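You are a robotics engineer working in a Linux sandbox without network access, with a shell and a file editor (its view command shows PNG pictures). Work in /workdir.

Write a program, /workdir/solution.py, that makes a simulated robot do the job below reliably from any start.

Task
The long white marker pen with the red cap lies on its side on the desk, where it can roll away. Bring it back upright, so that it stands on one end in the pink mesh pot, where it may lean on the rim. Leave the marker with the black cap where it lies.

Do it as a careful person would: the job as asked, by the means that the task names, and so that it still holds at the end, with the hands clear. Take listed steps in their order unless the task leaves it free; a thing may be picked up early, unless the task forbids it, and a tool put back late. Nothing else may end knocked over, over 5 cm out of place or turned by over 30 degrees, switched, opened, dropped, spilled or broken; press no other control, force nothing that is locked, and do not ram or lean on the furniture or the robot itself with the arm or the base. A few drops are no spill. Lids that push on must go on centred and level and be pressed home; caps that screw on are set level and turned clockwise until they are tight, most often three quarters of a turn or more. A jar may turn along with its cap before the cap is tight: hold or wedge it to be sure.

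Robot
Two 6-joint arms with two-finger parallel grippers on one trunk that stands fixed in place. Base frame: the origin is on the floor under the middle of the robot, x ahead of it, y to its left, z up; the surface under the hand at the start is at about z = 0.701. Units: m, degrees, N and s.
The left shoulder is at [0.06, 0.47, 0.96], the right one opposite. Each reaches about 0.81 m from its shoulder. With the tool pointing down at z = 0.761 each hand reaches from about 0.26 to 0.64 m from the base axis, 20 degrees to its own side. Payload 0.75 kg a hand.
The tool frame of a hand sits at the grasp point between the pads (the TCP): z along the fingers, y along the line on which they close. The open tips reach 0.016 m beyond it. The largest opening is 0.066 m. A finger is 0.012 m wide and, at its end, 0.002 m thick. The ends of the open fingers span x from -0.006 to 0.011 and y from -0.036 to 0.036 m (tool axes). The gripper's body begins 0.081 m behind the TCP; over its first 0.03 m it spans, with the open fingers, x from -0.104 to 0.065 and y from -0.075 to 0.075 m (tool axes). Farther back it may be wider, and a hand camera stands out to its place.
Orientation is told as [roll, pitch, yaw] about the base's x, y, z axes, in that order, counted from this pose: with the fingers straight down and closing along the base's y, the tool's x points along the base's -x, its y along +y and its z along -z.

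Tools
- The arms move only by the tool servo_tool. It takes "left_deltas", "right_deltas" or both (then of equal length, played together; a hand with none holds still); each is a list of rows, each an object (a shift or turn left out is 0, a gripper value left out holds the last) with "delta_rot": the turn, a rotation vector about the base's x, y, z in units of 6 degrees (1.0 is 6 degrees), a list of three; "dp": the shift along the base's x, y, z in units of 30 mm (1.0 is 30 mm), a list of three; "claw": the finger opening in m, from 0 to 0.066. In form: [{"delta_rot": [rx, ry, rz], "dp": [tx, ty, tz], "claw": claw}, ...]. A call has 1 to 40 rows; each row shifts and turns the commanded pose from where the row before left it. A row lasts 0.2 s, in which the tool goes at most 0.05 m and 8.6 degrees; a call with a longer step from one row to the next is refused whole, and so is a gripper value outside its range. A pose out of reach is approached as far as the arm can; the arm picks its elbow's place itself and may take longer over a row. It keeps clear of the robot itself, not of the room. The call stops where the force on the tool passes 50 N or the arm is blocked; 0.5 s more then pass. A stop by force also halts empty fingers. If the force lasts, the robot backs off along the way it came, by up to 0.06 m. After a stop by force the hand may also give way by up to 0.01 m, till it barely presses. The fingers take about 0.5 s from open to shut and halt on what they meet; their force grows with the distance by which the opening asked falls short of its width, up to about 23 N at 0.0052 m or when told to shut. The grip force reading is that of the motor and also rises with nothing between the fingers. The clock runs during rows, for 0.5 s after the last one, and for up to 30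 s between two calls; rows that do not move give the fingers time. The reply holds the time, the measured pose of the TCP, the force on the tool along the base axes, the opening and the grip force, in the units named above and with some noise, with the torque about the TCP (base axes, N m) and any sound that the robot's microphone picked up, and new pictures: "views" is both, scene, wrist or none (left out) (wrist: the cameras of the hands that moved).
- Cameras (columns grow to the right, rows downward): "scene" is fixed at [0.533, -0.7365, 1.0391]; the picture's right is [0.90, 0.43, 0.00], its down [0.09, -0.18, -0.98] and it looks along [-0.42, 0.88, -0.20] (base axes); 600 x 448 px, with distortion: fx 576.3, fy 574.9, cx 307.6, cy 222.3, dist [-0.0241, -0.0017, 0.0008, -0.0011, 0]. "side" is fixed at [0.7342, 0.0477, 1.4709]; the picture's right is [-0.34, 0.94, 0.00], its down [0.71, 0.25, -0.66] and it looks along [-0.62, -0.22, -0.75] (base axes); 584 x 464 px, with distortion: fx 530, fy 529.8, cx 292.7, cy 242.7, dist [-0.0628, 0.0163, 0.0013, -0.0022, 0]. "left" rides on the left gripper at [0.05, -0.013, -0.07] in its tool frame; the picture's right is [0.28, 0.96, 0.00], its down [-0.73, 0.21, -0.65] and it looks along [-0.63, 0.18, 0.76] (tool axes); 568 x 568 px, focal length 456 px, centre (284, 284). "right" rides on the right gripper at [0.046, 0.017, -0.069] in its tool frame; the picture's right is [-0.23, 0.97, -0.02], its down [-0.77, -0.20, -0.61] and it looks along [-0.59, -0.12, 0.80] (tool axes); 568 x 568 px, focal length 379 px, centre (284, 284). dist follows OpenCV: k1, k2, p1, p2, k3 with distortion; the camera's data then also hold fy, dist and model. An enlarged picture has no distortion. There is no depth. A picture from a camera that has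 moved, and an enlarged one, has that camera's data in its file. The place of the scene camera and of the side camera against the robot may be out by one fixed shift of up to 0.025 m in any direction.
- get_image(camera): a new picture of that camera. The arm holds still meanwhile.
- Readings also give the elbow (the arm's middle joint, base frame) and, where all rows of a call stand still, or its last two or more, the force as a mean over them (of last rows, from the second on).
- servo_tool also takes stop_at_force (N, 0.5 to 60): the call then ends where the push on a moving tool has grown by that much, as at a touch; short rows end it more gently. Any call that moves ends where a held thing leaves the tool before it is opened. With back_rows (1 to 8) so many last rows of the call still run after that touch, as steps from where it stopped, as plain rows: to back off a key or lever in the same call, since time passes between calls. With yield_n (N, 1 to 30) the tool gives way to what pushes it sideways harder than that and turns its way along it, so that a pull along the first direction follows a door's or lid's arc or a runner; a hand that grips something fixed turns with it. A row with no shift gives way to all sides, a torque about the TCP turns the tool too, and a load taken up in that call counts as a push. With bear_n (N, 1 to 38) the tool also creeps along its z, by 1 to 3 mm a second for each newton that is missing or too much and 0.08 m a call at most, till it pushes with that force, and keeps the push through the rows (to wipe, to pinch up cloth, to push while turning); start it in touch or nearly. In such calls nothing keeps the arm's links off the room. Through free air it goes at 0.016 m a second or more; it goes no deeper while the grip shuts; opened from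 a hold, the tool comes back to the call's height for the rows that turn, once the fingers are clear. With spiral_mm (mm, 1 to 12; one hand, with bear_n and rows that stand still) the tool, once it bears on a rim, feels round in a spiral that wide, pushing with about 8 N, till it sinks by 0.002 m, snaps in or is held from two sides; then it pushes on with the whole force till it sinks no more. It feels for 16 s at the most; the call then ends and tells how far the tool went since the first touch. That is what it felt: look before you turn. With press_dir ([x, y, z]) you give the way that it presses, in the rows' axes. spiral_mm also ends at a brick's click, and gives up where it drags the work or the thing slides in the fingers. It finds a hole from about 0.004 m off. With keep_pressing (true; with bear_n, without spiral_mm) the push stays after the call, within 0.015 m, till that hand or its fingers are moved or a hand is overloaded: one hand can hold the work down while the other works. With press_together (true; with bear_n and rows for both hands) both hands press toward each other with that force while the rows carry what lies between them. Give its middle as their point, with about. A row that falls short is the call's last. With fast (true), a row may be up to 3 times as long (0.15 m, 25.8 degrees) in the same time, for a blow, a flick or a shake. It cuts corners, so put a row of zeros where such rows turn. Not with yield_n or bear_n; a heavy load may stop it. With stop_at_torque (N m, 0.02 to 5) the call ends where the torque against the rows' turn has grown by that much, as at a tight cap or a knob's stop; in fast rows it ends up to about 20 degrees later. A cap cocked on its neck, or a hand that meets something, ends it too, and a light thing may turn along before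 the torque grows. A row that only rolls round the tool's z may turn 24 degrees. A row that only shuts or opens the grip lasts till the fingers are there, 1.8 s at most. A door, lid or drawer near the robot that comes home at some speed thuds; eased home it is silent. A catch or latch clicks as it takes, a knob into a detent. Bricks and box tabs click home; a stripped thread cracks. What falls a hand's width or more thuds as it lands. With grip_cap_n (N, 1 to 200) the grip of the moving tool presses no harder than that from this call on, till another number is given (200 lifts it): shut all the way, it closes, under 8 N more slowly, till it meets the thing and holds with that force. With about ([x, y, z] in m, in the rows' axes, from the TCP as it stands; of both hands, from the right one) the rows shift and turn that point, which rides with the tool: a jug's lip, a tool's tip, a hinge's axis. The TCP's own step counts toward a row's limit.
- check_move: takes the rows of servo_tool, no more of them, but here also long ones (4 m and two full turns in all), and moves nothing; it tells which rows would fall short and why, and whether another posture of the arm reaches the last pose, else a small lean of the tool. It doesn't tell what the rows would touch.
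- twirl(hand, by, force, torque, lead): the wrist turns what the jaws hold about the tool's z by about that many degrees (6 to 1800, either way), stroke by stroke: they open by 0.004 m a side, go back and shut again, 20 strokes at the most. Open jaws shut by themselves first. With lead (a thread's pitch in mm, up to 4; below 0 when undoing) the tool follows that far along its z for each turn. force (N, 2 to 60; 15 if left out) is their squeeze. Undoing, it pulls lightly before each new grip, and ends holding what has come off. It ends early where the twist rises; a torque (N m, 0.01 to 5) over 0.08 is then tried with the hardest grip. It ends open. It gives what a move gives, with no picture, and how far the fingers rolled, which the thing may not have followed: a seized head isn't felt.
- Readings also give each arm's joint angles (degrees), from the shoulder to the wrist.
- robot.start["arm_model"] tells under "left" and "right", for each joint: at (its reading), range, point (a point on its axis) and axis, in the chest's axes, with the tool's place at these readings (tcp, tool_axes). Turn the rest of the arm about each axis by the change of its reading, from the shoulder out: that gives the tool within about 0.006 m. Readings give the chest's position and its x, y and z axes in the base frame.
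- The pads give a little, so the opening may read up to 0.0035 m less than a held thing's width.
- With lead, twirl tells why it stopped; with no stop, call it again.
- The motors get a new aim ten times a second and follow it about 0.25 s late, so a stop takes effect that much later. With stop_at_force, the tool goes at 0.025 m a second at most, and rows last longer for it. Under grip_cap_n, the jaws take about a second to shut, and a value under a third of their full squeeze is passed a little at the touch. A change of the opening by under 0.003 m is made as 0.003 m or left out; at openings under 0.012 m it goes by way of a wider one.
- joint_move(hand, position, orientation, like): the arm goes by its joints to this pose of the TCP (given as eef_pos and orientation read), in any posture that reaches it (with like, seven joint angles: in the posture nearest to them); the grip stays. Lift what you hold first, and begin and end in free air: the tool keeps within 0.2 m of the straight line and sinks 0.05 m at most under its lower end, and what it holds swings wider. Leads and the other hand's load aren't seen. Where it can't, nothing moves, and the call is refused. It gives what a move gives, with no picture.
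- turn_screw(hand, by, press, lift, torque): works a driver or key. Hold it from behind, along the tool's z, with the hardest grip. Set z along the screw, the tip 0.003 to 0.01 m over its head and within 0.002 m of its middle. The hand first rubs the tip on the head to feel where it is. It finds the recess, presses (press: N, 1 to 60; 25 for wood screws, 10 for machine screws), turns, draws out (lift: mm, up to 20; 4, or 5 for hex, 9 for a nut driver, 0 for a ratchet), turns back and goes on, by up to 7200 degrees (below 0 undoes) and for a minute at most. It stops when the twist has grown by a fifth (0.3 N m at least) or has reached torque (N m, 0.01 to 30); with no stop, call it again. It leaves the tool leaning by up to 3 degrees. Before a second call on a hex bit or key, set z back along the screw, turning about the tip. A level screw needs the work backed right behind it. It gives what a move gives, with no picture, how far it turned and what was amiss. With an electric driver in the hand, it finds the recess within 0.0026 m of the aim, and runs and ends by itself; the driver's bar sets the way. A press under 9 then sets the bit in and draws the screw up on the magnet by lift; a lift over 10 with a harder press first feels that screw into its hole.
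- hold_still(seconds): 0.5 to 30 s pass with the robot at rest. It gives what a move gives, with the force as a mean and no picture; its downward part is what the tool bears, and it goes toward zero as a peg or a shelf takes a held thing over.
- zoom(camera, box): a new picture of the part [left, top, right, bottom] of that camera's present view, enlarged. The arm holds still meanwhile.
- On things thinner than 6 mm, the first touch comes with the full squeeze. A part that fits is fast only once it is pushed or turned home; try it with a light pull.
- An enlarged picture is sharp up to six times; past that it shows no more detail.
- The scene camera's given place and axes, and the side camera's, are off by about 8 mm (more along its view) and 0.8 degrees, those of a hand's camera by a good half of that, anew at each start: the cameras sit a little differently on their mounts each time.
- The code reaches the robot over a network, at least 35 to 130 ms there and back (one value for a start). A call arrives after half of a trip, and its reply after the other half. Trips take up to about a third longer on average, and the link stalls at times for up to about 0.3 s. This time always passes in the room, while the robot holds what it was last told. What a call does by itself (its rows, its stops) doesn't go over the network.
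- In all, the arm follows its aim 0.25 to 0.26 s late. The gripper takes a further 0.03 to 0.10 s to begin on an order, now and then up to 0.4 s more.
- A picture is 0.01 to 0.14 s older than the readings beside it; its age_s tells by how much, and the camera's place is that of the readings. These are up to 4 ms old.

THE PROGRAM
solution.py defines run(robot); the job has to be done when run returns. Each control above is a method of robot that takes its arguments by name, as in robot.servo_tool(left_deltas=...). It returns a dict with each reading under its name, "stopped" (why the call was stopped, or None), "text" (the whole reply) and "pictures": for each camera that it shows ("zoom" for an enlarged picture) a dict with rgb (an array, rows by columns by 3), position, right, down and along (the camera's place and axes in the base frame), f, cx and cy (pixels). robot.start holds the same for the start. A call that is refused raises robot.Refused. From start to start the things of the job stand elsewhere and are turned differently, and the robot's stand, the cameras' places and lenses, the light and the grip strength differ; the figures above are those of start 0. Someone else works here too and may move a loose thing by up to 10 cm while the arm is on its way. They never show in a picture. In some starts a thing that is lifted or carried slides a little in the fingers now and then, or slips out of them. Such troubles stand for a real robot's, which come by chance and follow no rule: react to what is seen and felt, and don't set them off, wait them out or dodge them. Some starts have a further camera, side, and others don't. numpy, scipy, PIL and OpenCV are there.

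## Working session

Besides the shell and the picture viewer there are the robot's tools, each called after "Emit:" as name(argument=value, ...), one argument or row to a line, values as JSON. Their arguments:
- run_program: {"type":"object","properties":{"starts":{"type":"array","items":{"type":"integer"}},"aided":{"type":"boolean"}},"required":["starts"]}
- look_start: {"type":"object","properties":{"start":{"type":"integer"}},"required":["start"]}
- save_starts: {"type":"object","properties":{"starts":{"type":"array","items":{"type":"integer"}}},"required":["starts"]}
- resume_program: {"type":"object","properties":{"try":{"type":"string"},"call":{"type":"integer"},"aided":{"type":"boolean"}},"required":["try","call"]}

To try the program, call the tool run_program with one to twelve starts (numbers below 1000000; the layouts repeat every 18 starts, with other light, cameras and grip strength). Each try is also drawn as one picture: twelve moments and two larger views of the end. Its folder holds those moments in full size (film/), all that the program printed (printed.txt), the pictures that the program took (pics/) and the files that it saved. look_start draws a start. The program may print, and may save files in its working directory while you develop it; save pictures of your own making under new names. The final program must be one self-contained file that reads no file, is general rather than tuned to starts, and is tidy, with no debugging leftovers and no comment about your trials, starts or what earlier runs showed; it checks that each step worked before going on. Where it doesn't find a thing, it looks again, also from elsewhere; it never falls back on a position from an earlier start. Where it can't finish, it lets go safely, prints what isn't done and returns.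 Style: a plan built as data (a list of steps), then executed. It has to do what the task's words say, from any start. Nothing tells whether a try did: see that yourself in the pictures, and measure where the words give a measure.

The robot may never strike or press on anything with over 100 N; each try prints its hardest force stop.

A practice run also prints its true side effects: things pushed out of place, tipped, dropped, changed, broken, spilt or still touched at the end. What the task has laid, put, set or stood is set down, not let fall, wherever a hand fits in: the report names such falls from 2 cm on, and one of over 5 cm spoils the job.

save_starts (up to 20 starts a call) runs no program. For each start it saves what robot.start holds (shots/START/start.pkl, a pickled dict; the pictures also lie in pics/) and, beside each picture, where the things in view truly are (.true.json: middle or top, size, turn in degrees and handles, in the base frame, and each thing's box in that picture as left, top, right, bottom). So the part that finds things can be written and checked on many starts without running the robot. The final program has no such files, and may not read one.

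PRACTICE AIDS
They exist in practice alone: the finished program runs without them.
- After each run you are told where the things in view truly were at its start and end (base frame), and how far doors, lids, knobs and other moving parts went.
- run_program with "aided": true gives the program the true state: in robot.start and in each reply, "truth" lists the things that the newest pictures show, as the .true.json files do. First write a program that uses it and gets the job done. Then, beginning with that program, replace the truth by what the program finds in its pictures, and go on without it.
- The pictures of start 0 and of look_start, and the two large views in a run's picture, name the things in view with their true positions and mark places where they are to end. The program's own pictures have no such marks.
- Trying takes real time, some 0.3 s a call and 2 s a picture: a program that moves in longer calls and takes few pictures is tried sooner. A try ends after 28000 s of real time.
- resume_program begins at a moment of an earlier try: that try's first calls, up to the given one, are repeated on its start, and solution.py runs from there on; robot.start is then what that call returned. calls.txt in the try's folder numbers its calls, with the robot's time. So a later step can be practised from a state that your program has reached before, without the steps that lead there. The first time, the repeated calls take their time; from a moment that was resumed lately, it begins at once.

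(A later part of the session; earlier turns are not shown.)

Emit:
run_program(
  starts=[0,1,2,3,5,6],
  aided=true,
)

```text
start 0: the program ran to its end; ended at 73 s after 72 calls; force stops 0; side effects: none; picture: runs/008_start0/film.png
truly, at the start (base frame, m): marker pen middle [0.36, 0.074, 0.709], turned -124.0 degrees; pen pot middle [0.286, -0.215, 0.745], turned 150.0 degrees; plotter unload button middle [0.511, -0.321, 0.774], slid to -0.0 (shut 0.0, open 0.002); plotter power button middle [0.529, -0.303, 0.774], slid to -0.0 (shut 0.0, open 0.002); plotter start button middle [0.505, -0.297, 0.756], slid to -0.0 (shut 0.0, open 0.002); blue plotter pen middle [0.473, -0.41, 0.746], turned -141.0 degrees; red plotter pen middle [0.495, -0.392, 0.746], turned -141.0 degrees; cream mount board blank middle [0.365, -0.35, 0.701], turned -115.0 degrees; plotter pen stand middle [0.484, -0.401, 0.719], turned -141.0 degrees; marker pen middle [0.5, -0.074, 0.709], turned -129.0 degrees; blue mount board blank middle [0.274, -0.456, 0.701], turned -142.0 degrees; star gift tag middle [0.155, -0.419, 0.701], turned -130.0 degrees; pink board offcut middle [0.266, -0.585, 0.701], turned -94.0 degrees
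truly, at the end (base frame, m): marker pen middle [0.286, -0.215, 0.765], turned -161.0 degrees; pen pot middle [0.285, -0.215, 0.745], turned 150.0 degrees; cream mount board blank middle [0.365, -0.35, 0.701], turned -115.0 degrees; star gift tag middle [0.155, -0.419, 0.701], turned -130.0 degrees; blue mount board blank middle [0.274, -0.456, 0.701], turned -142.0 degrees; plotter unload button middle [0.511, -0.321, 0.774], slid to -0.0 (shut 0.0, open 0.002); plotter start button middle [0.505, -0.297, 0.756], slid to -0.0 (shut 0.0, open 0.002); blue plotter pen middle [0.473, -0.41, 0.746], turned -141.0 degrees; plotter power button middle [0.529, -0.303, 0.774], slid to -0.0 (shut 0.0, open 0.002); red plotter pen middle [0.495, -0.392, 0.746], turned -141.0 degrees; heart gift tag middle [0.126, -0.491, 0.701], turned -100.0 degrees; plotter pen stand middle [0.484, -0.401, 0.719], turned -141.0 degrees; leaf gift tag middle [0.134, -0.55, 0.701], turned -150.0 degrees; pink board offcut middle [0.266, -0.585, 0.701], turned -94.0 degrees
truly, parts that move: plotter unload button slides from 0 (shut) to 2 (open) mm: -0 at the start, -0 to -0 on the way, -0 at the end; plotter power button slides from 0 (shut) to 2 (open) mm: -0 at the start, -0 to -0 on the way, -0 at the end; plotter start button slides from 0 (shut) to 2 (open) mm: -0 at the start, -0 to -0 on the way, -0 at the end; embossing press front tray turns from -90 (shut) to 0 (open) degrees: 0 at the start, 0 to 0 on the way, 0 at the end; embossing folder lid turns from 0 (shut) to 178 (open) degrees: -0 at the start, -0 to -0 on the way, -0 at the end
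Done: the red marker stands in the pot.

start 1: the program ran to its end; ended at 72 s after 81 calls; force stops 0; side effects: none; picture: runs/008_start1/film.png
truly, at the start (base frame, m): marker pen middle [0.285, 0.158, 0.809], turned -54.0 degrees; pen pot middle [0.453, -0.162, 0.85], turned 36.0 degrees; marker pen middle [0.554, 0.149, 0.809], turned -88.0 degrees
truly, at the end (base frame, m): marker pen middle [0.458, -0.168, 0.874], turned -94.0 degrees; pen pot middle [0.453, -0.162, 0.85], turned 36.0 degrees; marker pen middle [0.554, 0.149, 0.809], turned -88.0 degrees
truly, parts that move: plotter start button slides from 0 (shut) to 2 (open) mm: -0 at the start, -0 to -0 on the way, -0 at the end; plotter power button slides from 0 (shut) to 2 (open) mm: -0 at the start, -0 to -0 on the way, -0 at the end; plotter unload button slides from 0 (shut) to 2 (open) mm: -0 at the start, -0 to -0 on the way, -0 at the end
Done: the red marker stands in the pot.

start 2: the program ran to its end; ended at 64 s after 69 calls; force stops 0; side effects: none; picture: runs/008_start2/film.png
truly, at the start (base frame, m): marker pen middle [0.338, 0.164, 0.715], turned -107.0 degrees; pen pot middle [0.383, -0.061, 0.756], turned 74.0 degrees; cream mount board blank middle [0.516, -0.156, 0.707], turned -53.0 degrees; marker pen middle [0.495, 0.108, 0.715], turned -86.0 degrees; plotter start button middle [0.653, -0.055, 0.762], slid to -0.0 (shut 0.0, open 0.002); plotter unload button middle [0.674, -0.069, 0.781], slid to -0.0 (shut 0.0, open 0.002); plotter power button middle [0.675, -0.042, 0.781], slid to -0.0 (shut 0.0, open 0.002); glue stick middle [0.581, 0.311, 0.752], turned 34.0 degrees; red plotter pen middle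 [0.696, -0.13, 0.753], turned -98.0 degrees; plotter front door middle [0.67, 0.264, 0.809], turned to -0.0 degrees (shut 0.0, open 106.0); blue plotter pen middle [0.692, -0.158, 0.753], turned -98.0 degrees; blue mount board blank middle [0.568, -0.34, 0.707], turned -85.0 degrees; plotter pen stand middle [0.694, -0.144, 0.725], turned -98.0 degrees
truly, at the end (base frame, m): marker pen middle [0.386, -0.06, 0.779], turned -110.0 degrees; pen pot middle [0.383, -0.061, 0.756], turned 74.0 degrees; star gift tag middle [0.48, -0.411, 0.707], turned -99.0 degrees; glue stick middle [0.581, 0.311, 0.752], turned 34.0 degrees; marker pen middle [0.495, 0.108, 0.715], turned -86.0 degrees
truly, parts that move: plotter start button slides from 0 (shut) to 2 (open) mm: -0 at the start, -0 to -0 on the way, -0 at the end; plotter unload button slides from 0 (shut) to 2 (open) mm: -0 at the start, -0 to -0 on the way, -0 at the end; plotter power button slides from 0 (shut) to 2 (open) mm: -0 at the start, -0 to -0 on the way, -0 at the end; plotter front door turns from 0 (shut) to 106 (open) degrees: -0 at the start, -0 to -0 on the way, -0 at the end
Done: the red marker stands in the pot.

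start 3: the program ran to its end; ended at 83 s after 90 calls; force stops 0; side effects: none; picture: runs/008_start3/film.png
truly, at the start (base frame, m): marker pen middle [0.383, 0.014, 0.723], turned 153.0 degrees; pen pot middle [0.38, -0.163, 0.763], turned 161.0 degrees; marker pen middle [0.541, 0.082, 0.723], turned -94.0 degrees; blue mount board blank middle [0.517, -0.348, 0.714], turned -109.0 degrees; star gift tag middle [0.454, -0.452, 0.714], turned -94.0 degrees; glue bottle middle [0.624, 0.248, 0.796], turned 134.0 degrees; cream mount board blank middle [0.57, -0.194, 0.714], turned -114.0 degrees; plotter start button middle [0.673, -0.1, 0.769], slid to -0.0 (shut 0.0, open 0.002); plotter power button middle [0.697, -0.09, 0.788], slid to -0.0 (shut 0.0, open 0.002); plotter unload button middle [0.692, -0.116, 0.788], slid to -0.0 (shut 0.0, open 0.002); leaf gift tag middle [0.461, -0.53, 0.714], turned -35.0 degrees
truly, at the end (base frame, m): marker pen middle [0.377, -0.157, 0.785], turned -95.0 degrees; pen pot middle [0.38, -0.163, 0.763], turned 161.0 degrees; blue mount board blank middle [0.517, -0.348, 0.714], turned -109.0 degrees; star gift tag middle [0.454, -0.452, 0.714], turned -94.0 degrees; glue bottle middle [0.624, 0.248, 0.796], turned 134.0 degrees; cream mount board blank middle [0.57, -0.194, 0.714], turned -114.0 degrees; leaf gift tag middle [0.461, -0.53, 0.714], turned -35.0 degrees; marker pen middle [0.541, 0.082, 0.723], turned -94.0 degrees; heart gift tag middle [0.577, -0.471, 0.714], turned -142.0 degrees; plotter front door middle [0.734, 0.211, 0.816], turned to -0.0 degrees (shut 0.0, open 106.0)
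truly, parts that move: plotter start button slides from 0 (shut) to 2 (open) mm: -0 at the start, -0 to -0 on the way, -0 at the end; plotter power button slides from 0 (shut) to 2 (open) mm: -0 at the start, -0 to -0 on the way, -0 at the end; plotter unload button slides from 0 (shut) to 2 (open) mm: -0 at the start, -0 to -0 on the way, -0 at the end; plotter front door turns from 0 (shut) to 106 (open) degrees: -0 at the start, -0 to -0 on the way, -0 at the end
Done: the red marker stands in the pot.

start 5: the program ran to its end; ended at 74 s after 73 calls; force stops 0; side effects: none; picture: runs/008_start5/film.png
truly, at the start (base frame, m): marker pen middle [0.365, 0.273, 0.714], turned -129.0 degrees; pen pot middle [0.528, -0.017, 0.749], turned 152.0 degrees; cream mount board blank middle [0.55, -0.133, 0.706], turned -56.0 degrees; glue bottle middle [0.556, 0.405, 0.788], turned 89.0 degrees; marker pen middle [0.539, 0.184, 0.714], turned -83.0 degrees; plotter front door middle [0.706, 0.346, 0.808], turned to -0.0 degrees (shut 0.0, open 106.0); plotter start button middle [0.702, 0.028, 0.761], slid to -0.0 (shut 0.0, open 0.002); blue mount board blank middle [0.619, -0.268, 0.706], turned -96.0 degrees; plotter unload button middle [0.724, 0.015, 0.78], slid to -0.0 (shut 0.0, open 0.002); plotter power button middle [0.723, 0.041, 0.78], slid to -0.0 (shut 0.0, open 0.002); blue plotter pen middle [0.737, -0.068, 0.752], turned -143.0 degrees
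truly, at the end (base frame, m): marker pen middle [0.542, -0.014, 0.767], turned -142.0 degrees; pen pot middle [0.529, -0.021, 0.749], turned 150.0 degrees; glue bottle middle [0.556, 0.405, 0.788], turned 89.0 degrees; marker pen middle [0.539, 0.184, 0.714], turned -83.0 degrees
truly, parts that move: plotter front door turns from 0 (shut) to 106 (open) degrees: -0 at the start, -0 to -0 on the way, -0 at the end; plotter start button slides from 0 (shut) to 2 (open) mm: -0 at the start, -0 to -0 on the way, -0 at the end; plotter unload button slides from 0 (shut) to 2 (open) mm: -0 at the start, -0 to -0 on the way, -0 at the end; plotter power button slides from 0 (shut) to 2 (open) mm: -0 at the start, -0 to -0 on the way, -0 at the end; plotter top lid turns from 0 (shut) to 100 (open) degrees: -0 at the start, -0 to -0 on the way, -0 at the end
Done: the red marker stands in the pot.

start 6: the program ran to its end; ended at 85 s after 94 calls; force stops 0; side effects: none; picture: runs/008_start6/film.png
truly, at the start (base frame, m): marker pen middle [0.335, 0.065, 0.728], turned 94.0 degrees; pen pot middle [0.424, -0.069, 0.769], turned -82.0 degrees; cream mount board blank middle [0.536, -0.237, 0.72], turned -109.0 degrees; blue mount board blank middle [0.522, -0.409, 0.72], turned -63.0 degrees; plotter start button middle [0.677, -0.147, 0.776], slid to -0.0 (shut 0.0, open 0.002); plotter unload button middle [0.696, -0.164, 0.795], slid to -0.0 (shut 0.0, open 0.002); plotter power button middle [0.702, -0.138, 0.795], slid to -0.0 (shut 0.0, open 0.002); red plotter pen middle [0.7, -0.241, 0.767], turned -41.0 degrees; star gift tag middle [0.431, -0.494, 0.72], turned -39.0 degrees; blue plotter pen middle [0.721, -0.26, 0.767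], turned -41.0 degrees; marker pen middle [0.55, 0.046, 0.728], turned -96.0 degrees; plotter pen stand middle [0.711, -0.25, 0.739], turned -41.0 degrees; heart gift tag middle [0.46, -0.533, 0.72], turned -94.0 degrees; pink board offcut middle [0.588, -0.487, 0.72], turned -43.0 degrees
truly, at the end (base frame, m): marker pen middle [0.426, -0.066, 0.792], turned -15.0 degrees; pen pot middle [0.425, -0.069, 0.769], turned -82.0 degrees; star gift tag middle [0.431, -0.494, 0.72], turned -39.0 degrees; cream mount board blank middle [0.536, -0.237, 0.72], turned -109.0 degrees; blue mount board blank middle [0.522, -0.409, 0.72], turned -63.0 degrees
truly, parts that move: plotter start button slides from 0 (shut) to 2 (open) mm: -0 at the start, -0 to -0 on the way, -0 at the end; plotter unload button slides from 0 (shut) to 2 (open) mm: -0 at the start, -0 to -0 on the way, -0 at the end; plotter power button slides from 0 (shut) to 2 (open) mm: -0 at the start, -0 to -0 on the way, -0 at the end; plotter front door turns from 0 (shut) to 106 (open) degrees: -0 at the start, -0 to -0 on the way, -0 at the end
Setback - lower the fingers around it: the marker is not seen where it was
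Done: the red marker stands in the pot.
```

```bash
cd /workdir && for s in 0 1 3 5 6; do echo == $s; cut -c1-175 runs/008_start$s/trace.txt | sed 's/ eL.*//' ; done
```

```text
== 0
 step survey the desk 0 
  look t5.6 cpu2.4 lyin sc71 si74 le70 | stan sc47 si57 dL-1.2 dz9.8 m[ -0.1 -10.1   9.5] p[ -1.6 -12.7   9.9]
 PLAN left end1 way[-0.9  0.   0.3] tip[-91.7   0.   45.1] cost4.0 steps9 cpu0.1
 step post the idle hand to watch 5.6 
 step bring a hand over the marker 11.5 
 step lower the fingers around it 15.4 
  look t16.6 cpu1.0 lyin sc69 si74 le74 ri72 | stan sc49 si57 ri53 dL-1.2 dz8.7 m[ 2.6 -9.3  8.3] p[ 0.2 -9.1  8.7]
  look t21.6 cpu1.0 lyin sc67 si70 le77 ri70 | stan sc49 si57 ri54 dL-0.1 dz0.6 m[ 5.1 -2.8  0.1] p[ 1.7 -4.8  1.1]
 step grip it 28.2 
  look t30.8 cpu1.0 held sc40 si40 le28 | stan sc50 si56 ri54 dL-0.3 dz0.4 m[ 3.1  3.7 -2.1] p[ 1.1 -4.3  0.8]
 step lift it 30.8 tip[-92.7  -1.7  46.1] lean19 w0.017 pot[363.6   7.1]
 step carry the marker upright over the pot 33.7 tip[-92.7  -1.7  46.1] lean19 w0.017 pot[366.5  55.1]
 step line it up with the pot 38.0 tip[-92.7  -1.7  46.1] lean19 w0.017 pot[  5.8 148.8]
  look t39.1 cpu1.1 held sc64 le33 ri73 | stan sc48 si55 le27 ri54 dL-0.7 dz-1.1 m[-1.7 -4.2  0.7] p[-2.4 -5.1 -0.8]
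  look t43.0 cpu1.2 held sc66 le33 ri71 | stan sc48 si52 le29 ri54 dL-0.8 dz-1.2 m[-2.  -5.4 -1.1] p[-2.6 -5.9 -1. ]
 step lower it into the pot 43.0 tip[-87.2  -0.2  48. ] lean23 w0.017 pot[  2.3 120.2]
  look t55.1 cpu1.2 held sc48 le32 ri49 | stan sc43 si43 le26 ri48 dL-0.9 dz-0.7 m[-3.1 -4.7 -1.7] p[-1.7 -6.5 -0.5]
 step let go and lift the hand clear 55.1 tip[-88.8   2.2  43. ] lean18 w0.017 pot[3.7 2.4]
 step lift the left hand clear 59.9 
 step survey the desk 62.8 
  look t72.1 cpu2.6 pott sc36 si33 ri36 | stan sc45 si54 ri55 dL-0.9 dz-1.2 m[-6.  -1.7 -0.4] p[-2.9 -5.3 -1.1]
Done: the red marker stands in the pot.
== 1
 step survey the desk 0 
  look t5.4 cpu2.1 lyin sc69 si75 le69 | stan sc51 si47 le50 ri51 dL-0.8 dz7.3 m[-8.1 -1.2  7. ] p[-5.3 -2.8  7.5]
 PLAN right end1 way[-0.9  0.   0.5] tip[-99.1   0.   68.5] cost2.1 steps9 cpu0.1
 step post the idle hand to watch 5.4 
 step bring a hand over the marker 10.5 
 step lower the fingers around it 13.9 
  look t14.9 cpu0.7 lyin sc70 ri75 | stan sc52 si51 le51 dL0.6 dz1.3 m[-1.9 -1.9  1. ] p[ 0.1 -3.8  1.9]
  look t19.2 cpu0.7 lyin sc69 ri74 | stan sc52 si48 dL0.5 dz1.9 m[-1.9 -1.4  1.6] p[ 0.7 -3.4  2.5]
 step grip it 27.0 
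  look t29.4 cpu0.6 held sc54 ri29 | stan sc52 si48 le43 dL1.0 dz-2.4 m[-2.7  0.3 -3.2] p[ 1.8 -4.  -1.6]
 step lift it 29.4 tip[-100.5   -0.9   73. ] lean33 w0.0197 pot[437.4   5.5]
 step carry the marker upright over the pot 31.5 tip[-100.5   -0.9   73. ] lean33 w0.0197 pot[434.9  46.3]
 step line it up with the pot 36.0 tip[-100.5   -0.9   73. ] lean33 w0.0195 pot[  6.9 161.7]
  look t37.0 cpu1.1 held sc48 si35 le43 | stan sc51 si49 le52 ri25 dL0.5 dz-1.1 m[-2.7  2.3  1.9] p[-0.5 -3.2 -0.4]
  look t40.3 cpu1.1 held sc48 si32 le43 | stan sc50 si50 le52 ri32 dL0.4 dz-0.7 m[-3.3  2.5  0.7] p[-0.8 -2.  -0. ]
 step lower it into the pot 40.3 tip[-106.7   -1.    69.9] lean28 w0.0195 pot[  5.7 124.7]
  look t52.0 cpu1.0 stan sc45 si46 le45 ri31 dL0.1 dz0.2 p[-2.  -0.3  0.8]
 step let go and lift the hand clear 52.0 tip[-106.7   -1.    69.9] lean28 w0.0195 pot[4.3 2.9]
 step survey the desk 56.0 
  look t65.6 cpu2.5 stan sc47 si51 le47 ri45 dL-0.2 dz-0.0 p[-1.8  0.2  0.4]
  look t72.1 cpu2.6 pott si32 le44 ri45 | stan sc46 si52 le49 ri43 dL-0.3 dz-0.7 m[-2.6  3.3 -1.2] p[-1.9  0.4 -0.3]
Done: the red marker stands in the pot.
== 3
 step survey the desk 0 
  look t5.4 cpu2.0 lyin sc74 si75 le74 ri28 | stan sc58 si57 le26 ri58 dL1.8 dz-5.7 m[-5.4 -2.3 -6.3] p[-2.4 -4.6 -5.6]
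 PLAN left end1 way[-0.9  0.   0.3] tip[-104.8    0.    49. ] cost2.5 steps9 cpu0.1
 step post the idle hand to watch 5.4 
 step bring a hand over the marker 9.6 
 step lower the fingers around it 12.9 
  look t13.9 cpu1.1 lyin sc74 le77 | stan sc59 si51 ri59 dL1.8 dz-7.1 m[-2.4  4.  -7.6] p[ 0.1  2.4 -6.9]
  look t18.6 cpu1.0 lyin sc73 le77 | stan sc59 si57 ri59 dL1.2 dz-3.6 m[-1.   3.8 -4. ] p[ 0.3  3.8 -3.8]
 step grip it 25.3 
  look t27.7 cpu1.0 held sc72 le46 | stan sc59 si57 ri59 dL1.2 dz-3.1 m[ 2.4  4.8 -2.1] p[ 1.2  6.1 -3.2]
 step lift it 27.7 tip[-106.8    1.7   47.5] lean19 w0.0194 pot[157.4  11.3]
 step carry the marker upright over the pot 30.4 tip[-106.8    1.7   47.5] lean19 w0.0191 pot[160.9  54.3]
 step line it up with the pot 35.3 tip[-106.8    1.7   47.5] lean19 w0.0187 pot[  8.4 159. ]
  look t36.4 cpu1.0 held sc54 ri68 | stan sc58 si54 le31 ri59 dL1.2 dz-2.8 m[1.9 5.8 0.1] p[ 0.9  5.7 -2.9]
  look t39.7 cpu1.1 held sc61 ri69 | stan sc57 si51 le33 ri56 dL1.3 dz-2.3 m[ 2.6  5.2 -0.3] p[ 1.1  5.9 -2.4]
 step lower it into the pot 39.7 tip[-106.9   -0.2   49.8] lean23 w0.0187 pot[  2.9 119.6]
  look t49.3 cpu1.2 held sc35 ri56 | stan sc52 si37 le26 ri52 dL1.2 dz-1.8 m[ 2.3  3.7 -0.6] p[ 2.1  5.5 -1.8]
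 step let go and lift the hand clear 49.3 tip[-108.2    0.4   51.5] lean23 w0.0185 pot[4.9 4.8]
 step survey the desk 53.7 
  look t61.6 cpu2.2 stan sc54 si58 ri56 dL1.2 dz-1.8 p[ 1.4  5.7 -1.9]
  look t68.0 cpu2.3 stan sc54 si58 le53 dL1.1 dz-2.1 p[ 1.9  6.  -2.3]
  look t76.3 cpu2.2 stan sc54 si58 ri58 dL1.1 dz-2.1 p[ 1.4  6.1 -2.2]
  look t83.2 cpu2.2 pott sc37 ri44 | stan sc55 si59 ri53 dL1.2 dz-2.7 m[ 0.1  3.7 -3.5] p[ 1.5  4.5 -2.8]
Done: the red marker stands in the pot.
== 5
 step survey the desk 0 
  look t5.7 cpu2.4 lyin sc72 si69 le75 | stan sc34 si45 le50 ri43 dL-1.1 dz0.9 m[-10.4 -14.5   0.4] p[-12.3 -14.    1. ]
 PLAN left end-1 way[-0.9  0.   0.5] tip[-82.2   0.   60.1] cost2.9 steps9 cpu0.1
 step post the idle hand to watch 5.7 
 step bring a hand over the marker 10.6 
 step lower the fingers around it 14.8 
  look t15.9 cpu1.1 lyin sc73 si67 le39 | stan sc32 si46 ri45 dL-0.2 dz-1.4 m[ -2.  -12.5  -1.9] p[ -3.4 -13.1  -1. ]
  look t21.1 cpu1.1 lyin sc72 si49 le53 | stan sc34 si46 ri46 dL-0.2 dz-0.1 m[ 2.2 -8.  -0.7] p[-0.2 -9.2  0.3]
 step grip it 27.8 
  look t30.4 cpu1.2 held sc59X le34 | stan sc34 si47 ri46 dL-0.7 dz3.4 m[ 4.8 -5.4  1.5] p[-0.2 -8.9  3.6]
 step lift it 30.4 tip[-78.    1.   60.6] lean30 w0.0139 pot[315.7   6.6]
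 step carry the marker upright over the pot 33.5 tip[-78.    1.   60.6] lean30 w0.0138 pot[315.1  61.2]
 step line it up with the pot 38.5 tip[-78.    1.   60.6] lean30 w0.0138 pot[  9.8 142.3]
  look t39.6 cpu1.4 held sc59 si27 le49 ri41 | stan sc34 si48 le27 ri43 dL-1.3 dz3.4 m[ 2.5  4.8 -2. ] p[-0.1  0.2  3.4]
  look t44.1 cpu1.3 held sc63 le40 ri34 | stan sc33 si46 le25 ri42 dL-1.4 dz3.1 m[ 3.   7.1 -3. ] p[-0.1  1.4  3.1]
 step lower it into the pot 44.1 tip[-73.8   3.6  54.3] lean30 w0.0138 pot[  8.  115.8]
  look t57.4 cpu1.3 held sc39 si30 le48 | stan sc29 si46 le31 ri37 dL-1.3 dz3.2 m[ 5.3  8.6 -0.2] p[2.  3.4 3.2]
 step let go and lift the hand clear 57.4 tip[-71.5   2.6  56. ] lean31 w0.0138 pot[3.5 1.5]
 step lift the left hand clear 62.5 
 step survey the desk 65.3 
  look t73.5 cpu2.8 pott sc48 si39 le49 ri37 | stan sc35 si46 le47 ri43 dL-1.5 dz2.7 m[0.6 0.3 1.2] p[1.4 2.8 2.6]
Done: the red marker stands in the pot.
== 6
 step survey the desk 0 
  look t5.4 cpu2.3 lyin sc72 si58 le62 | stan sc52 si48 le47 ri57 dL-0.7 dz-3.6 m[ 3.8  3.9 -4.3] p[ 7.1  1.5 -4.2]
 PLAN left end1 way[-0.9  0.   0.3] tip[-105.1    0.    49.1] cost3.4 steps9 cpu0.1
 step post the idle hand to watch 5.4 
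 step bring a hand over the marker 9.9 
 step lower the fingers around it 12.7 
  look t13.8 cpu1.1 lyin sc71 si59 le73 | stan sc52 si48 le44 ri56 dL0.4 dz-3.5 m[-0.2 -0.  -4. ] p[ 1.8 -2.8 -3.9]
  look t18.0 cpu1.2 stan sc52 si48 le29 ri56 dL0.5 dz-3.3 p[ 1.6 -4.  -3.6]
Setback - lower the fingers around it: the marker is not seen where it was
 step lift the left hand clear 18.0 
 step survey the desk 22.2 
  look t27.1 cpu2.7 lyin sc70 si37 le72 | stan sc52 si48 le47 ri58 dL0.6 dz-4.0 m[-1.7 -0.4 -4.5] p[ 1.8 -3.  -4.3]
 PLAN left end1 way[-0.9  0.   0.5] tip[-97.9   0.   67.9] cost1.6 steps9 cpu0.1
 step post the idle hand to watch 27.1 
 step bring a hand over the marker 31.5 
 step lower the fingers around it 34.8 
  look t35.9 cpu1.0 lyin sc69 si38 le73 | stan sc51 si48 le32 ri57 dL0.6 dz-3.6 m[-3.5 -2.3 -3.9] p[ 0.2 -4.  -4. ]
  look t40.6 cpu1.0 lyin sc68 si35 le71 | stan sc52 si48 le27 ri57 dL0.4 dz-2.6 m[-4.  -2.8 -2.8] p[ 0.7 -4.1 -3. ]
 step grip it 46.5 
  look t48.9 cpu0.9 held sc57 si38 | stan sc52 si48 ri57 dL0.2 dz-2.2 m[-3.3 -1.  -2.8] p[-0.4 -4.5 -2.6]
 step lift it 48.9 tip[-97.6   2.1  68.8] lean30 w0.0192 pot[168.4   7.7]
 step carry the marker upright over the pot 51.4 tip[-97.6   2.1  68.8] lean30 w0.0192 pot[168.5  64.3]
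 step line it up with the pot 56.5 tip[-97.6   2.1  68.8] lean30 w0.0192 pot[  5.6 156.8]
  look t57.5 cpu1.1 held sc52 ri52 | stan sc52 si48 ri58 dL0.2 dz-2.1 m[ 2.1 -1.9 -1.5] p[-0.6 -4.7 -2.6]
  look t60.9 cpu0.9 held sc42 ri53 | stan sc52 si47 ri56 dL0.2 dz-2.0 m[ 0.5 -4.4  0.2] p[-0.9 -4.8 -2.4]
 step lower it into the pot 60.9 tip[-105.4    2.6   63.6] lean25 w0.0192 pot[  4.  129.1]
  look t72.7 cpu1.3 held sc38 le26 ri44 | stan sc41 si41 le30 ri48 dL0.3 dz-1.1 m[-1.7 -7.7 -0.2] p[ 0.1 -5.3 -1.4]
 step let go and lift the hand clear 72.7 tip[-106.9    7.5   60.7] lean23 w0.0192 pot[6.9 5.6]
 step survey the desk 77.2 
  look t84.9 cpu2.9 pott sc62 le40 ri63 | stan sc50 si46 le42 ri56 dL-0.1 dz-1.6 m[-0.1 -5.  -2.3] p[-0.2 -5.9 -2.1]
Done: the red marker stands in the pot.
```

View /workdir/runs/008_start6/film.png

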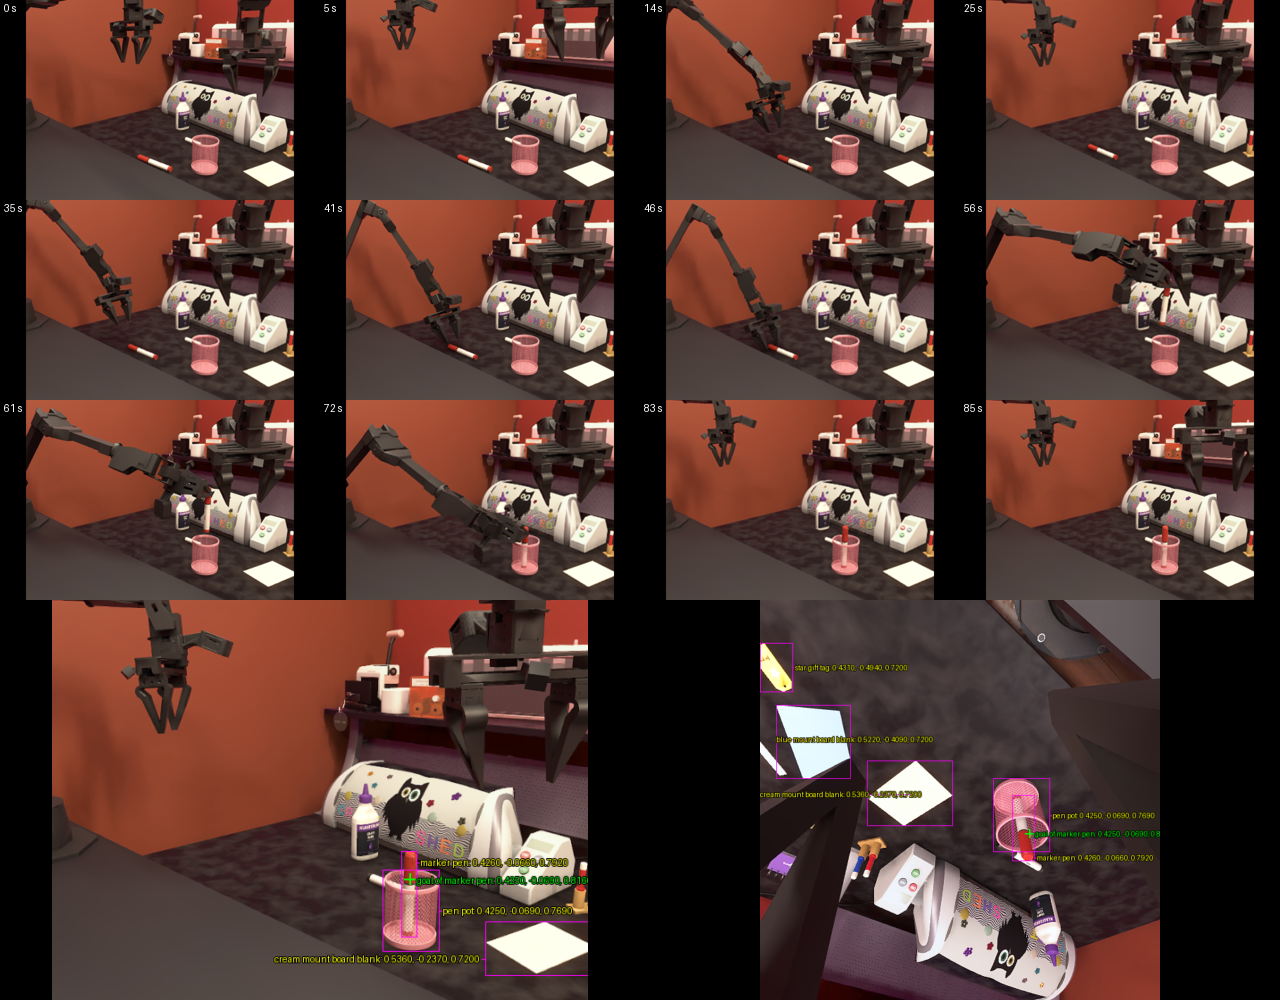

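Emit:
run_program(
  starts=[7,8,9,10,11,12,13,14,15,16,17],
  aided=true,
)

```text
start 7: the program ran to its end; ended at 69 s after 74 calls; force stops 0; side effects: none; picture: runs/009_start7/film.png
truly, at the start (base frame, m): marker pen middle [0.451, 0.141, 0.697], turned -65.0 degrees; pen pot middle [0.405, -0.013, 0.732], turned -103.0 degrees; cream mount board blank middle [0.536, -0.165, 0.69], turned -98.0 degrees; marker pen middle [0.516, 0.12, 0.697], turned -89.0 degrees; plotter start button middle [0.659, -0.048, 0.743], slid to -0.0 (shut 0.0, open 0.002); plotter unload button middle [0.68, -0.063, 0.761], slid to -0.0 (shut 0.0, open 0.002); plotter power button middle [0.682, -0.037, 0.761], slid to -0.0 (shut 0.0, open 0.002); red plotter pen middle [0.692, -0.132, 0.734], turned -44.0 degrees
truly, at the end (base frame, m): marker pen middle [0.414, -0.012, 0.752], turned 118.0 degrees; pen pot middle [0.406, -0.015, 0.732], turned -103.0 degrees; glue bottle middle [0.45, 0.513, 0.77], turned 88.0 degrees; star gift tag middle [0.499, -0.419, 0.69], turned -47.0 degrees
truly, parts that move: plotter start button slides from 0 (shut) to 2 (open) mm: -0 at the start, -0 to -0 on the way, -0 at the end; plotter unload button slides from 0 (shut) to 2 (open) mm: -0 at the start, -0 to -0 on the way, -0 at the end; plotter power button slides from 0 (shut) to 2 (open) mm: -0 at the start, -0 to -0 on the way, -0 at the end; plotter front door turns from 0 (shut) to 106 (open) degrees: -0 at the start, -0 to -0 on the way, -0 at the end; plotter top lid turns from 0 (shut) to 100 (open) degrees: -0 at the start, -0 to -0 on the way, -0 at the end
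Done: the red marker stands in the pot.

start 8: the program ran to its end; ended at 69 s after 74 calls; force stops 0; side effects: none; picture: runs/009_start8/film.png
truly, at the start (base frame, m): marker pen middle [0.354, 0.033, 0.798], turned -116.0 degrees; pen pot middle [0.474, -0.1, 0.841], turned 145.0 degrees; marker pen middle [0.548, 0.143, 0.798], turned -87.0 degrees
truly, at the end (base frame, m): marker pen middle [0.472, -0.103, 0.864], turned -23.0 degrees; pen pot middle [0.475, -0.1, 0.841], turned 145.0 degrees
truly, parts that move: plotter start button slides from 0 (shut) to 2 (open) mm: -0 at the start, -0 to -0 on the way, -0 at the end; plotter unload button slides from 0 (shut) to 2 (open) mm: -0 at the start, -0 to -0 on the way, -0 at the end; plotter power button slides from 0 (shut) to 2 (open) mm: -0 at the start, -0 to -0 on the way, -0 at the end
Done: the red marker stands in the pot.

start 9: the program ran to its end; ended at 121 s after 128 calls; force stops 0; side effects: none; picture: runs/009_start9/film.png
truly, at the start (base frame, m): marker pen middle [0.518, 0.188, 0.812], turned -178.0 degrees; pen pot middle [0.42, -0.277, 0.853], turned 53.0 degrees; cream mount board blank middle [0.616, -0.289, 0.804], turned -63.0 degrees; marker pen middle [0.58, 0.03, 0.812], turned -93.0 degrees; plotter start button middle [0.733, -0.176, 0.867], slid to -0.0 (shut 0.0, open 0.002)
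truly, at the end (base frame, m): marker pen middle [0.42, -0.279, 0.875], turned 139.0 degrees; pen pot middle [0.42, -0.277, 0.853], turned 54.0 degrees
truly, parts that move: plotter start button slides from 0 (shut) to 2 (open) mm: -0 at the start, -0 to -0 on the way, -0 at the end; plotter front door turns from 0 (shut) to 106 (open) degrees: -0 at the start, -0 to -0 on the way, -0 at the end; plotter top lid turns from 0 (shut) to 100 (open) degrees: -0 at the start, -0 to -0 on the way, -0 at the end; plotter power button slides from 0 (shut) to 2 (open) mm: -0 at the start, -0 to -0 on the way, -0 at the end; plotter unload button slides from 0 (shut) to 2 (open) mm: -0 at the start, -0 to -0 on the way, -0 at the end
Done: the red marker stands in the pot.

start 10: the program ran to its end; ended at 70 s after 77 calls; force stops 0; side effects: none; picture: runs/009_start10/film.png
truly, at the start (base frame, m): marker pen middle [0.367, 0.098, 0.808], turned 37.0 degrees; pen pot middle [0.449, -0.118, 0.848], turned -38.0 degrees; marker pen middle [0.557, 0.084, 0.808], turned -92.0 degrees; cream mount board blank middle [0.541, -0.232, 0.799], turned -147.0 degrees; glue stick middle [0.641, -0.159, 0.847], turned 163.0 degrees
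truly, at the end (base frame, m): marker pen middle [0.451, -0.118, 0.871], turned -78.0 degrees; pen pot middle [0.449, -0.118, 0.848], turned -38.0 degrees
truly, parts that move: plotter front door turns from 0 (shut) to 106 (open) degrees: -0 at the start, -0 to -0 on the way, -0 at the end; plotter start button slides from 0 (shut) to 2 (open) mm: -0 at the start, -0 to -0 on the way, -0 at the end; plotter power button slides from 0 (shut) to 2 (open) mm: -0 at the start, -0 to -0 on the way, -0 at the end; plotter unload button slides from 0 (shut) to 2 (open) mm: -0 at the start, -0 to -0 on the way, -0 at the end; plotter top lid turns from 0 (shut) to 100 (open) degrees: -0 at the start, -0 to -0 on the way, -0 at the end
Done: the red marker stands in the pot.

start 11: the program ran to its end; ended at 66 s after 73 calls; force stops 0; side effects: none; picture: runs/009_start11/film.png
truly, at the start (base frame, m): marker pen middle [0.312, 0.043, 0.728], turned -88.0 degrees; pen pot middle [0.406, -0.066, 0.767], turned 82.0 degrees; cream mount board blank middle [0.487, -0.19, 0.72], turned -136.0 degrees; marker pen middle [0.485, 0.082, 0.728], turned -90.0 degrees; plotter start button middle [0.63, -0.094, 0.776], slid to -0.0 (shut 0.0, open 0.002); plotter unload button middle [0.651, -0.11, 0.794], slid to -0.0 (shut 0.0, open 0.002); glue stick middle [0.631, -0.267, 0.764], turned 172.0 degrees; plotter power button middle [0.654, -0.083, 0.794], slid to -0.0 (shut 0.0, open 0.002); blue mount board blank middle [0.545, -0.352, 0.72], turned -92.0 degrees; blue plotter pen middle [0.662, -0.202, 0.766], turned -95.0 degrees; red plotter pen middle [0.665, -0.173, 0.766], turned -95.0 degrees; star gift tag middle [0.485, -0.422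, 0.72], turned -108.0 degrees; plotter pen stand middle [0.664, -0.187, 0.738], turned -95.0 degrees; plotter front door middle [0.672, 0.225, 0.823], turned to -0.0 degrees (shut 0.0, open 106.0)
truly, at the end (base frame, m): marker pen middle [0.406, -0.064, 0.789], turned -16.0 degrees; pen pot middle [0.406, -0.066, 0.767], turned 82.0 degrees; cream mount board blank middle [0.487, -0.19, 0.72], turned -136.0 degrees; star gift tag middle [0.485, -0.422, 0.72], turned -108.0 degrees
truly, parts that move: plotter start button slides from 0 (shut) to 2 (open) mm: -0 at the start, -0 to -0 on the way, -0 at the end; plotter unload button slides from 0 (shut) to 2 (open) mm: -0 at the start, -0 to -0 on the way, -0 at the end; plotter power button slides from 0 (shut) to 2 (open) mm: -0 at the start, -0 to -0 on the way, -0 at the end; plotter front door turns from 0 (shut) to 106 (open) degrees: -0 at the start, -0 to -0 on the way, -0 at the end; plotter carriage slides from 0 (shut) to 163 (open) mm: -0 at the start, -0 to -0 on the way, -0 at the end; big sticker maker crank turns from 0 (shut) to 360 (open) degrees: 0 at the start, 0 to 0 on the way, 0 at the end
Done: the red marker stands in the pot.

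start 12: the program ran to its end; ended at 69 s after 71 calls; force stops 0; side effects: none; picture: runs/009_start12/film.png
truly, at the start (base frame, m): marker pen middle [0.351, 0.138, 0.795], turned -155.0 degrees; pen pot middle [0.37, -0.106, 0.835], turned -159.0 degrees; marker pen middle [0.562, 0.108, 0.795], turned -89.0 degrees
truly, at the end (base frame, m): marker pen middle [0.371, -0.107, 0.858], turned -128.0 degrees; pen pot middle [0.37, -0.106, 0.835], turned -159.0 degrees
truly, parts that move: plotter start button slides from 0 (shut) to 2 (open) mm: -0 at the start, -0 to -0 on the way, -0 at the end; plotter unload button slides from 0 (shut) to 2 (open) mm: -0 at the start, -0 to -0 on the way, -0 at the end; plotter power button slides from 0 (shut) to 2 (open) mm: -0 at the start, -0 to -0 on the way, -0 at the end
Done: the red marker stands in the pot.

start 13: the program ran to its end; ended at 90 s after 91 calls; force stops 0; side effects: none; picture: runs/009_start13/film.png
truly, at the start (base frame, m): marker pen middle [0.329, 0.062, 0.711], turned 81.0 degrees; pen pot middle [0.445, -0.093, 0.751], turned 17.0 degrees
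truly, at the end (base frame, m): marker pen middle [0.444, -0.091, 0.774], turned -25.0 degrees; pen pot middle [0.445, -0.093, 0.751], turned 17.0 degrees
truly, parts that move: plotter front door turns from 0 (shut) to 106 (open) degrees: -0 at the start, -0 to -0 on the way, -0 at the end; plotter start button slides from 0 (shut) to 2 (open) mm: -0 at the start, -0 to -0 on the way, -0 at the end; plotter power button slides from 0 (shut) to 2 (open) mm: -0 at the start, -0 to -0 on the way, -0 at the end; plotter unload button slides from 0 (shut) to 2 (open) mm: -0 at the start, -0 to -0 on the way, -0 at the end
Setback - lower the fingers around it: the marker has moved
Done: the red marker stands in the pot.

start 14: the program ran to its end; ended at 795 s after 1057 calls; force stops 0; side effects: none; picture: runs/009_start14/film.png
truly, at the start (base frame, m): marker pen middle [0.308, -0.028, 0.725], turned -29.0 degrees; pen pot middle [0.326, -0.216, 0.762], turned 30.0 degrees; marker pen middle [0.501, 0.024, 0.725], turned -96.0 degrees; plotter start button middle [0.628, -0.162, 0.772], slid to -0.0 (shut 0.0, open 0.002); plotter power button middle [0.652, -0.153, 0.791], slid to -0.0 (shut 0.0, open 0.002); plotter unload button middle [0.646, -0.179, 0.791], slid to -0.0 (shut 0.0, open 0.002); star gift tag middle [0.401, -0.48, 0.717], turned -75.0 degrees; blue mount board blank middle [0.479, -0.428, 0.717], turned -110.0 degrees; cream mount board blank middle [0.527, -0.282, 0.717], turned -81.0 degrees; glue bottle middle [0.607, -0.369, 0.799], turned 116.0 degrees; plotter front door middle [0.698, 0.148, 0.819], turned to -0.0 degrees (shut 0.0, open 106.0); heart gift tag middle [0.413, -0.532, 0.717], turned -111.0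 degrees; blue plotter pen middle [0.654, -0.276, 0.763], turned -110.0 degrees; red plotter pen middle [0.664, -0.25, 0.763], turned -110.0 degrees; leaf gift tag middle [0.417, -0.576, 0.717], turned -117.0 degrees
truly, at the end (base frame, m): marker pen middle [0.379, 0.087, 0.725], turned -89.0 degrees; pen pot middle [0.326, -0.216, 0.762], turned 30.0 degrees; marker pen middle [0.501, 0.024, 0.725], turned -96.0 degrees; plotter start button middle [0.628, -0.162, 0.772], slid to -0.0 (shut 0.0, open 0.002); plotter power button middle [0.652, -0.153, 0.791], slid to -0.0 (shut 0.0, open 0.002); plotter front door middle [0.698, 0.148, 0.819], turned to -0.0 degrees (shut 0.0, open 106.0); plotter unload button middle [0.646, -0.179, 0.791], slid to -0.0 (shut 0.0, open 0.002); cream mount board blank middle [0.527, -0.282, 0.717], turned -81.0 degrees; craft plotter middle [0.763, 0.105, 0.801], turned -101.0 degrees; red plotter pen middle [0.664, -0.25, 0.763], turned -110.0 degrees; plotter pen stand middle [0.659, -0.263, 0.736], turned -110.0 degrees; blue plotter pen middle [0.654, -0.276, 0.763], turned -110.0 degrees; plotter top lid middle [0.795, 0.129, 0.877], turned to -0.0 degrees (shut 0.0, open 100.0)
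truly, parts that move: plotter start button slides from 0 (shut) to 2 (open) mm: -0 at the start, -0 to -0 on the way, -0 at the end; plotter power button slides from 0 (shut) to 2 (open) mm: -0 at the start, -0 to -0 on the way, -0 at the end; plotter unload button slides from 0 (shut) to 2 (open) mm: -0 at the start, -0 to -0 on the way, -0 at the end; plotter front door turns from 0 (shut) to 106 (open) degrees: -0 at the start, -0 to -0 on the way, -0 at the end; plotter top lid turns from 0 (shut) to 100 (open) degrees: -0 at the start, -0 to -0 on the way, -0 at the end
Setback - line it up with the pot: the marker is not seen to line up with the pot
Setback - line it up with the pot: the marker is not seen to line up with the pot
Setback - line it up with the pot: the marker is not seen to line up with the pot
Setback - line it up with the pot: the marker is not seen to line up with the pot
Setback - line it up with the pot: the marker is not seen to line up with the pot
Setback - line it up with the pot: the marker is not seen to line up with the pot
Setback - line it up with the pot: the marker is not seen to line up with the pot
Setback - line it up with the pot: the marker is not seen to line up with the pot
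Setback - line it up with the pot: the marker is not seen to line up with the pot
Setback - line it up with the pot: the marker is not seen to line up with the pot
Setback - line it up with the pot: the marker is not seen to line up with the pot
Setback - line it up with the pot: the marker is not seen to line up with the pot
Not done: the red marker is not seen to stand in the pot (line it up with the pot: the marker is not seen to l

start 15: the program ran to its end; ended at 337 s after 353 calls; force stops 0; side effects: none; picture: runs/009_start15/film.png
truly, at the start (base frame, m): marker pen middle [0.359, 0.129, 0.71], turned -15.0 degrees; pen pot middle [0.47, -0.088, 0.745], turned 154.0 degrees; cream mount board blank middle [0.534, -0.214, 0.703], turned -33.0 degrees; glue bottle middle [0.655, -0.214, 0.784], turned 86.0 degrees; marker pen middle [0.558, 0.063, 0.71], turned -91.0 degrees
truly, at the end (base frame, m): marker pen middle [0.473, -0.089, 0.765], turned 3.0 degrees; pen pot middle [0.47, -0.088, 0.745], turned 154.0 degrees
truly, parts that move: plotter front door turns from 0 (shut) to 106 (open) degrees: -0 at the start, -0 to -0 on the way, -0 at the end; plotter start button slides from 0 (shut) to 2 (open) mm: -0 at the start, -0 to -0 on the way, -0 at the end; plotter power button slides from 0 (shut) to 2 (open) mm: -0 at the start, -0 to -0 on the way, -0 at the end; plotter unload button slides from 0 (shut) to 2 (open) mm: -0 at the start, -0 to -0 on the way, -0 at the end; plotter top lid turns from 0 (shut) to 100 (open) degrees: -0 at the start, -0 to -0 on the way, -0 at the end
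Setback - grip it: what the fingers hold is not seen to be the red marker
Setback - lower the fingers around it: the marker has moved
Setback - lift it: stopped in row 4 (left hand): the held thing left the tool; the commanded pose is now the m
Setback - lift it: the marker is not between the fingers
Setback - lift it: stopped in row 4 (left hand): the held thing left the tool; the commanded pose is now the m
Setback - lift it: stopped in row 4 (left hand): the held thing left the tool; the commanded pose is now the m
Setback - grip it: what the fingers hold is not seen to be the red marker
Setback - grip it: what the fingers hold is not seen to be the red marker
Done: the red marker stands in the pot.

start 16: the program ran to its end; ended at 140 s after 150 calls; force stops 0; side effects: none; picture: runs/009_start16/film.png
truly, at the start (base frame, m): marker pen middle [0.329, 0.093, 0.737], turned -64.0 degrees; pen pot middle [0.406, -0.124, 0.778], turned 153.0 degrees; marker pen middle [0.485, 0.101, 0.737], turned -87.0 degrees; plotter front door middle [0.666, 0.256, 0.833], turned to -0.0 degrees (shut 0.0, open 106.0); plotter start button middle [0.641, -0.068, 0.785], slid to -0.0 (shut 0.0, open 0.002); plotter power button middle [0.664, -0.056, 0.804], slid to -0.0 (shut 0.0, open 0.002); plotter unload button middle [0.663, -0.083, 0.804], slid to -0.0 (shut 0.0, open 0.002)
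truly, at the end (base frame, m): marker pen middle [0.408, -0.126, 0.801], turned 96.0 degrees; pen pot middle [0.406, -0.124, 0.778], turned 153.0 degrees; star gift tag middle [0.482, -0.422, 0.729], turned -79.0 degrees; blue mount board blank middle [0.526, -0.32, 0.729], turned -125.0 degrees; marker pen middle [0.485, 0.101, 0.737], turned -87.0 degrees
truly, parts that move: plotter front door turns from 0 (shut) to 106 (open) degrees: -0 at the start, -0 to -0 on the way, -0 at the end; plotter start button slides from 0 (shut) to 2 (open) mm: -0 at the start, -0 to -0 on the way, -0 at the end; plotter power button slides from 0 (shut) to 2 (open) mm: -0 at the start, -0 to -0 on the way, -0 at the end; plotter unload button slides from 0 (shut) to 2 (open) mm: -0 at the start, -0 to -0 on the way, -0 at the end; plotter top lid turns from 0 (shut) to 100 (open) degrees: -0 at the start, -0 to -0 on the way, -0 at the end
Setback - lower the fingers around it: the marker has moved
Done: the red marker stands in the pot.

start 17: the program ran to its end; ended at 395 s after 408 calls; force stops 0; side effects: none; picture: runs/009_start17/film.png
truly, at the start (base frame, m): marker pen middle [0.435, 0.008, 0.809], turned -96.0 degrees; pen pot middle [0.533, -0.193, 0.848], turned -108.0 degrees; cream mount board blank middle [0.607, -0.313, 0.8], turned -87.0 degrees; marker pen middle [0.586, 0.047, 0.809], turned -92.0 degrees; blue mount board blank middle [0.612, -0.422, 0.8], turned -86.0 degrees; star gift tag middle [0.537, -0.523, 0.8], turned -106.0 degrees
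truly, at the end (base frame, m): marker pen middle [0.531, -0.193, 0.87], turned -92.0 degrees; pen pot middle [0.533, -0.193, 0.848], turned -108.0 degrees
truly, parts that move: plotter start button slides from 0 (shut) to 2 (open) mm: -0 at the start, -0 to -0 on the way, -0 at the end; plotter power button slides from 0 (shut) to 2 (open) mm: -0 at the start, -0 to -0 on the way, -0 at the end; plotter unload button slides from 0 (shut) to 2 (open) mm: -0 at the start, -0 to -0 on the way, -0 at the end; plotter front door turns from 0 (shut) to 106 (open) degrees: -0 at the start, -0 to -0 on the way, -0 at the end
Setback - lower the fingers around it: the marker has moved
Setback - grip it: what the fingers hold is not seen to be the red marker
Setback - grip it: what the fingers hold is not seen to be the red marker
Setback - grip it: what the fingers hold is not seen to be the red marker
Setback - grip it: what the fingers hold is not seen to be the red marker
Setback - grip it: what the fingers hold is not seen to be the red marker
Setback - grip it: what the fingers hold is not seen to be the red marker
Setback - grip it: what the fingers hold is not seen to be the red marker
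Setback - grip it: what the fingers hold is not seen to be the red marker
Setback - grip it: what the fingers hold is not seen to be the red marker
Done: the red marker stands in the pot.
```

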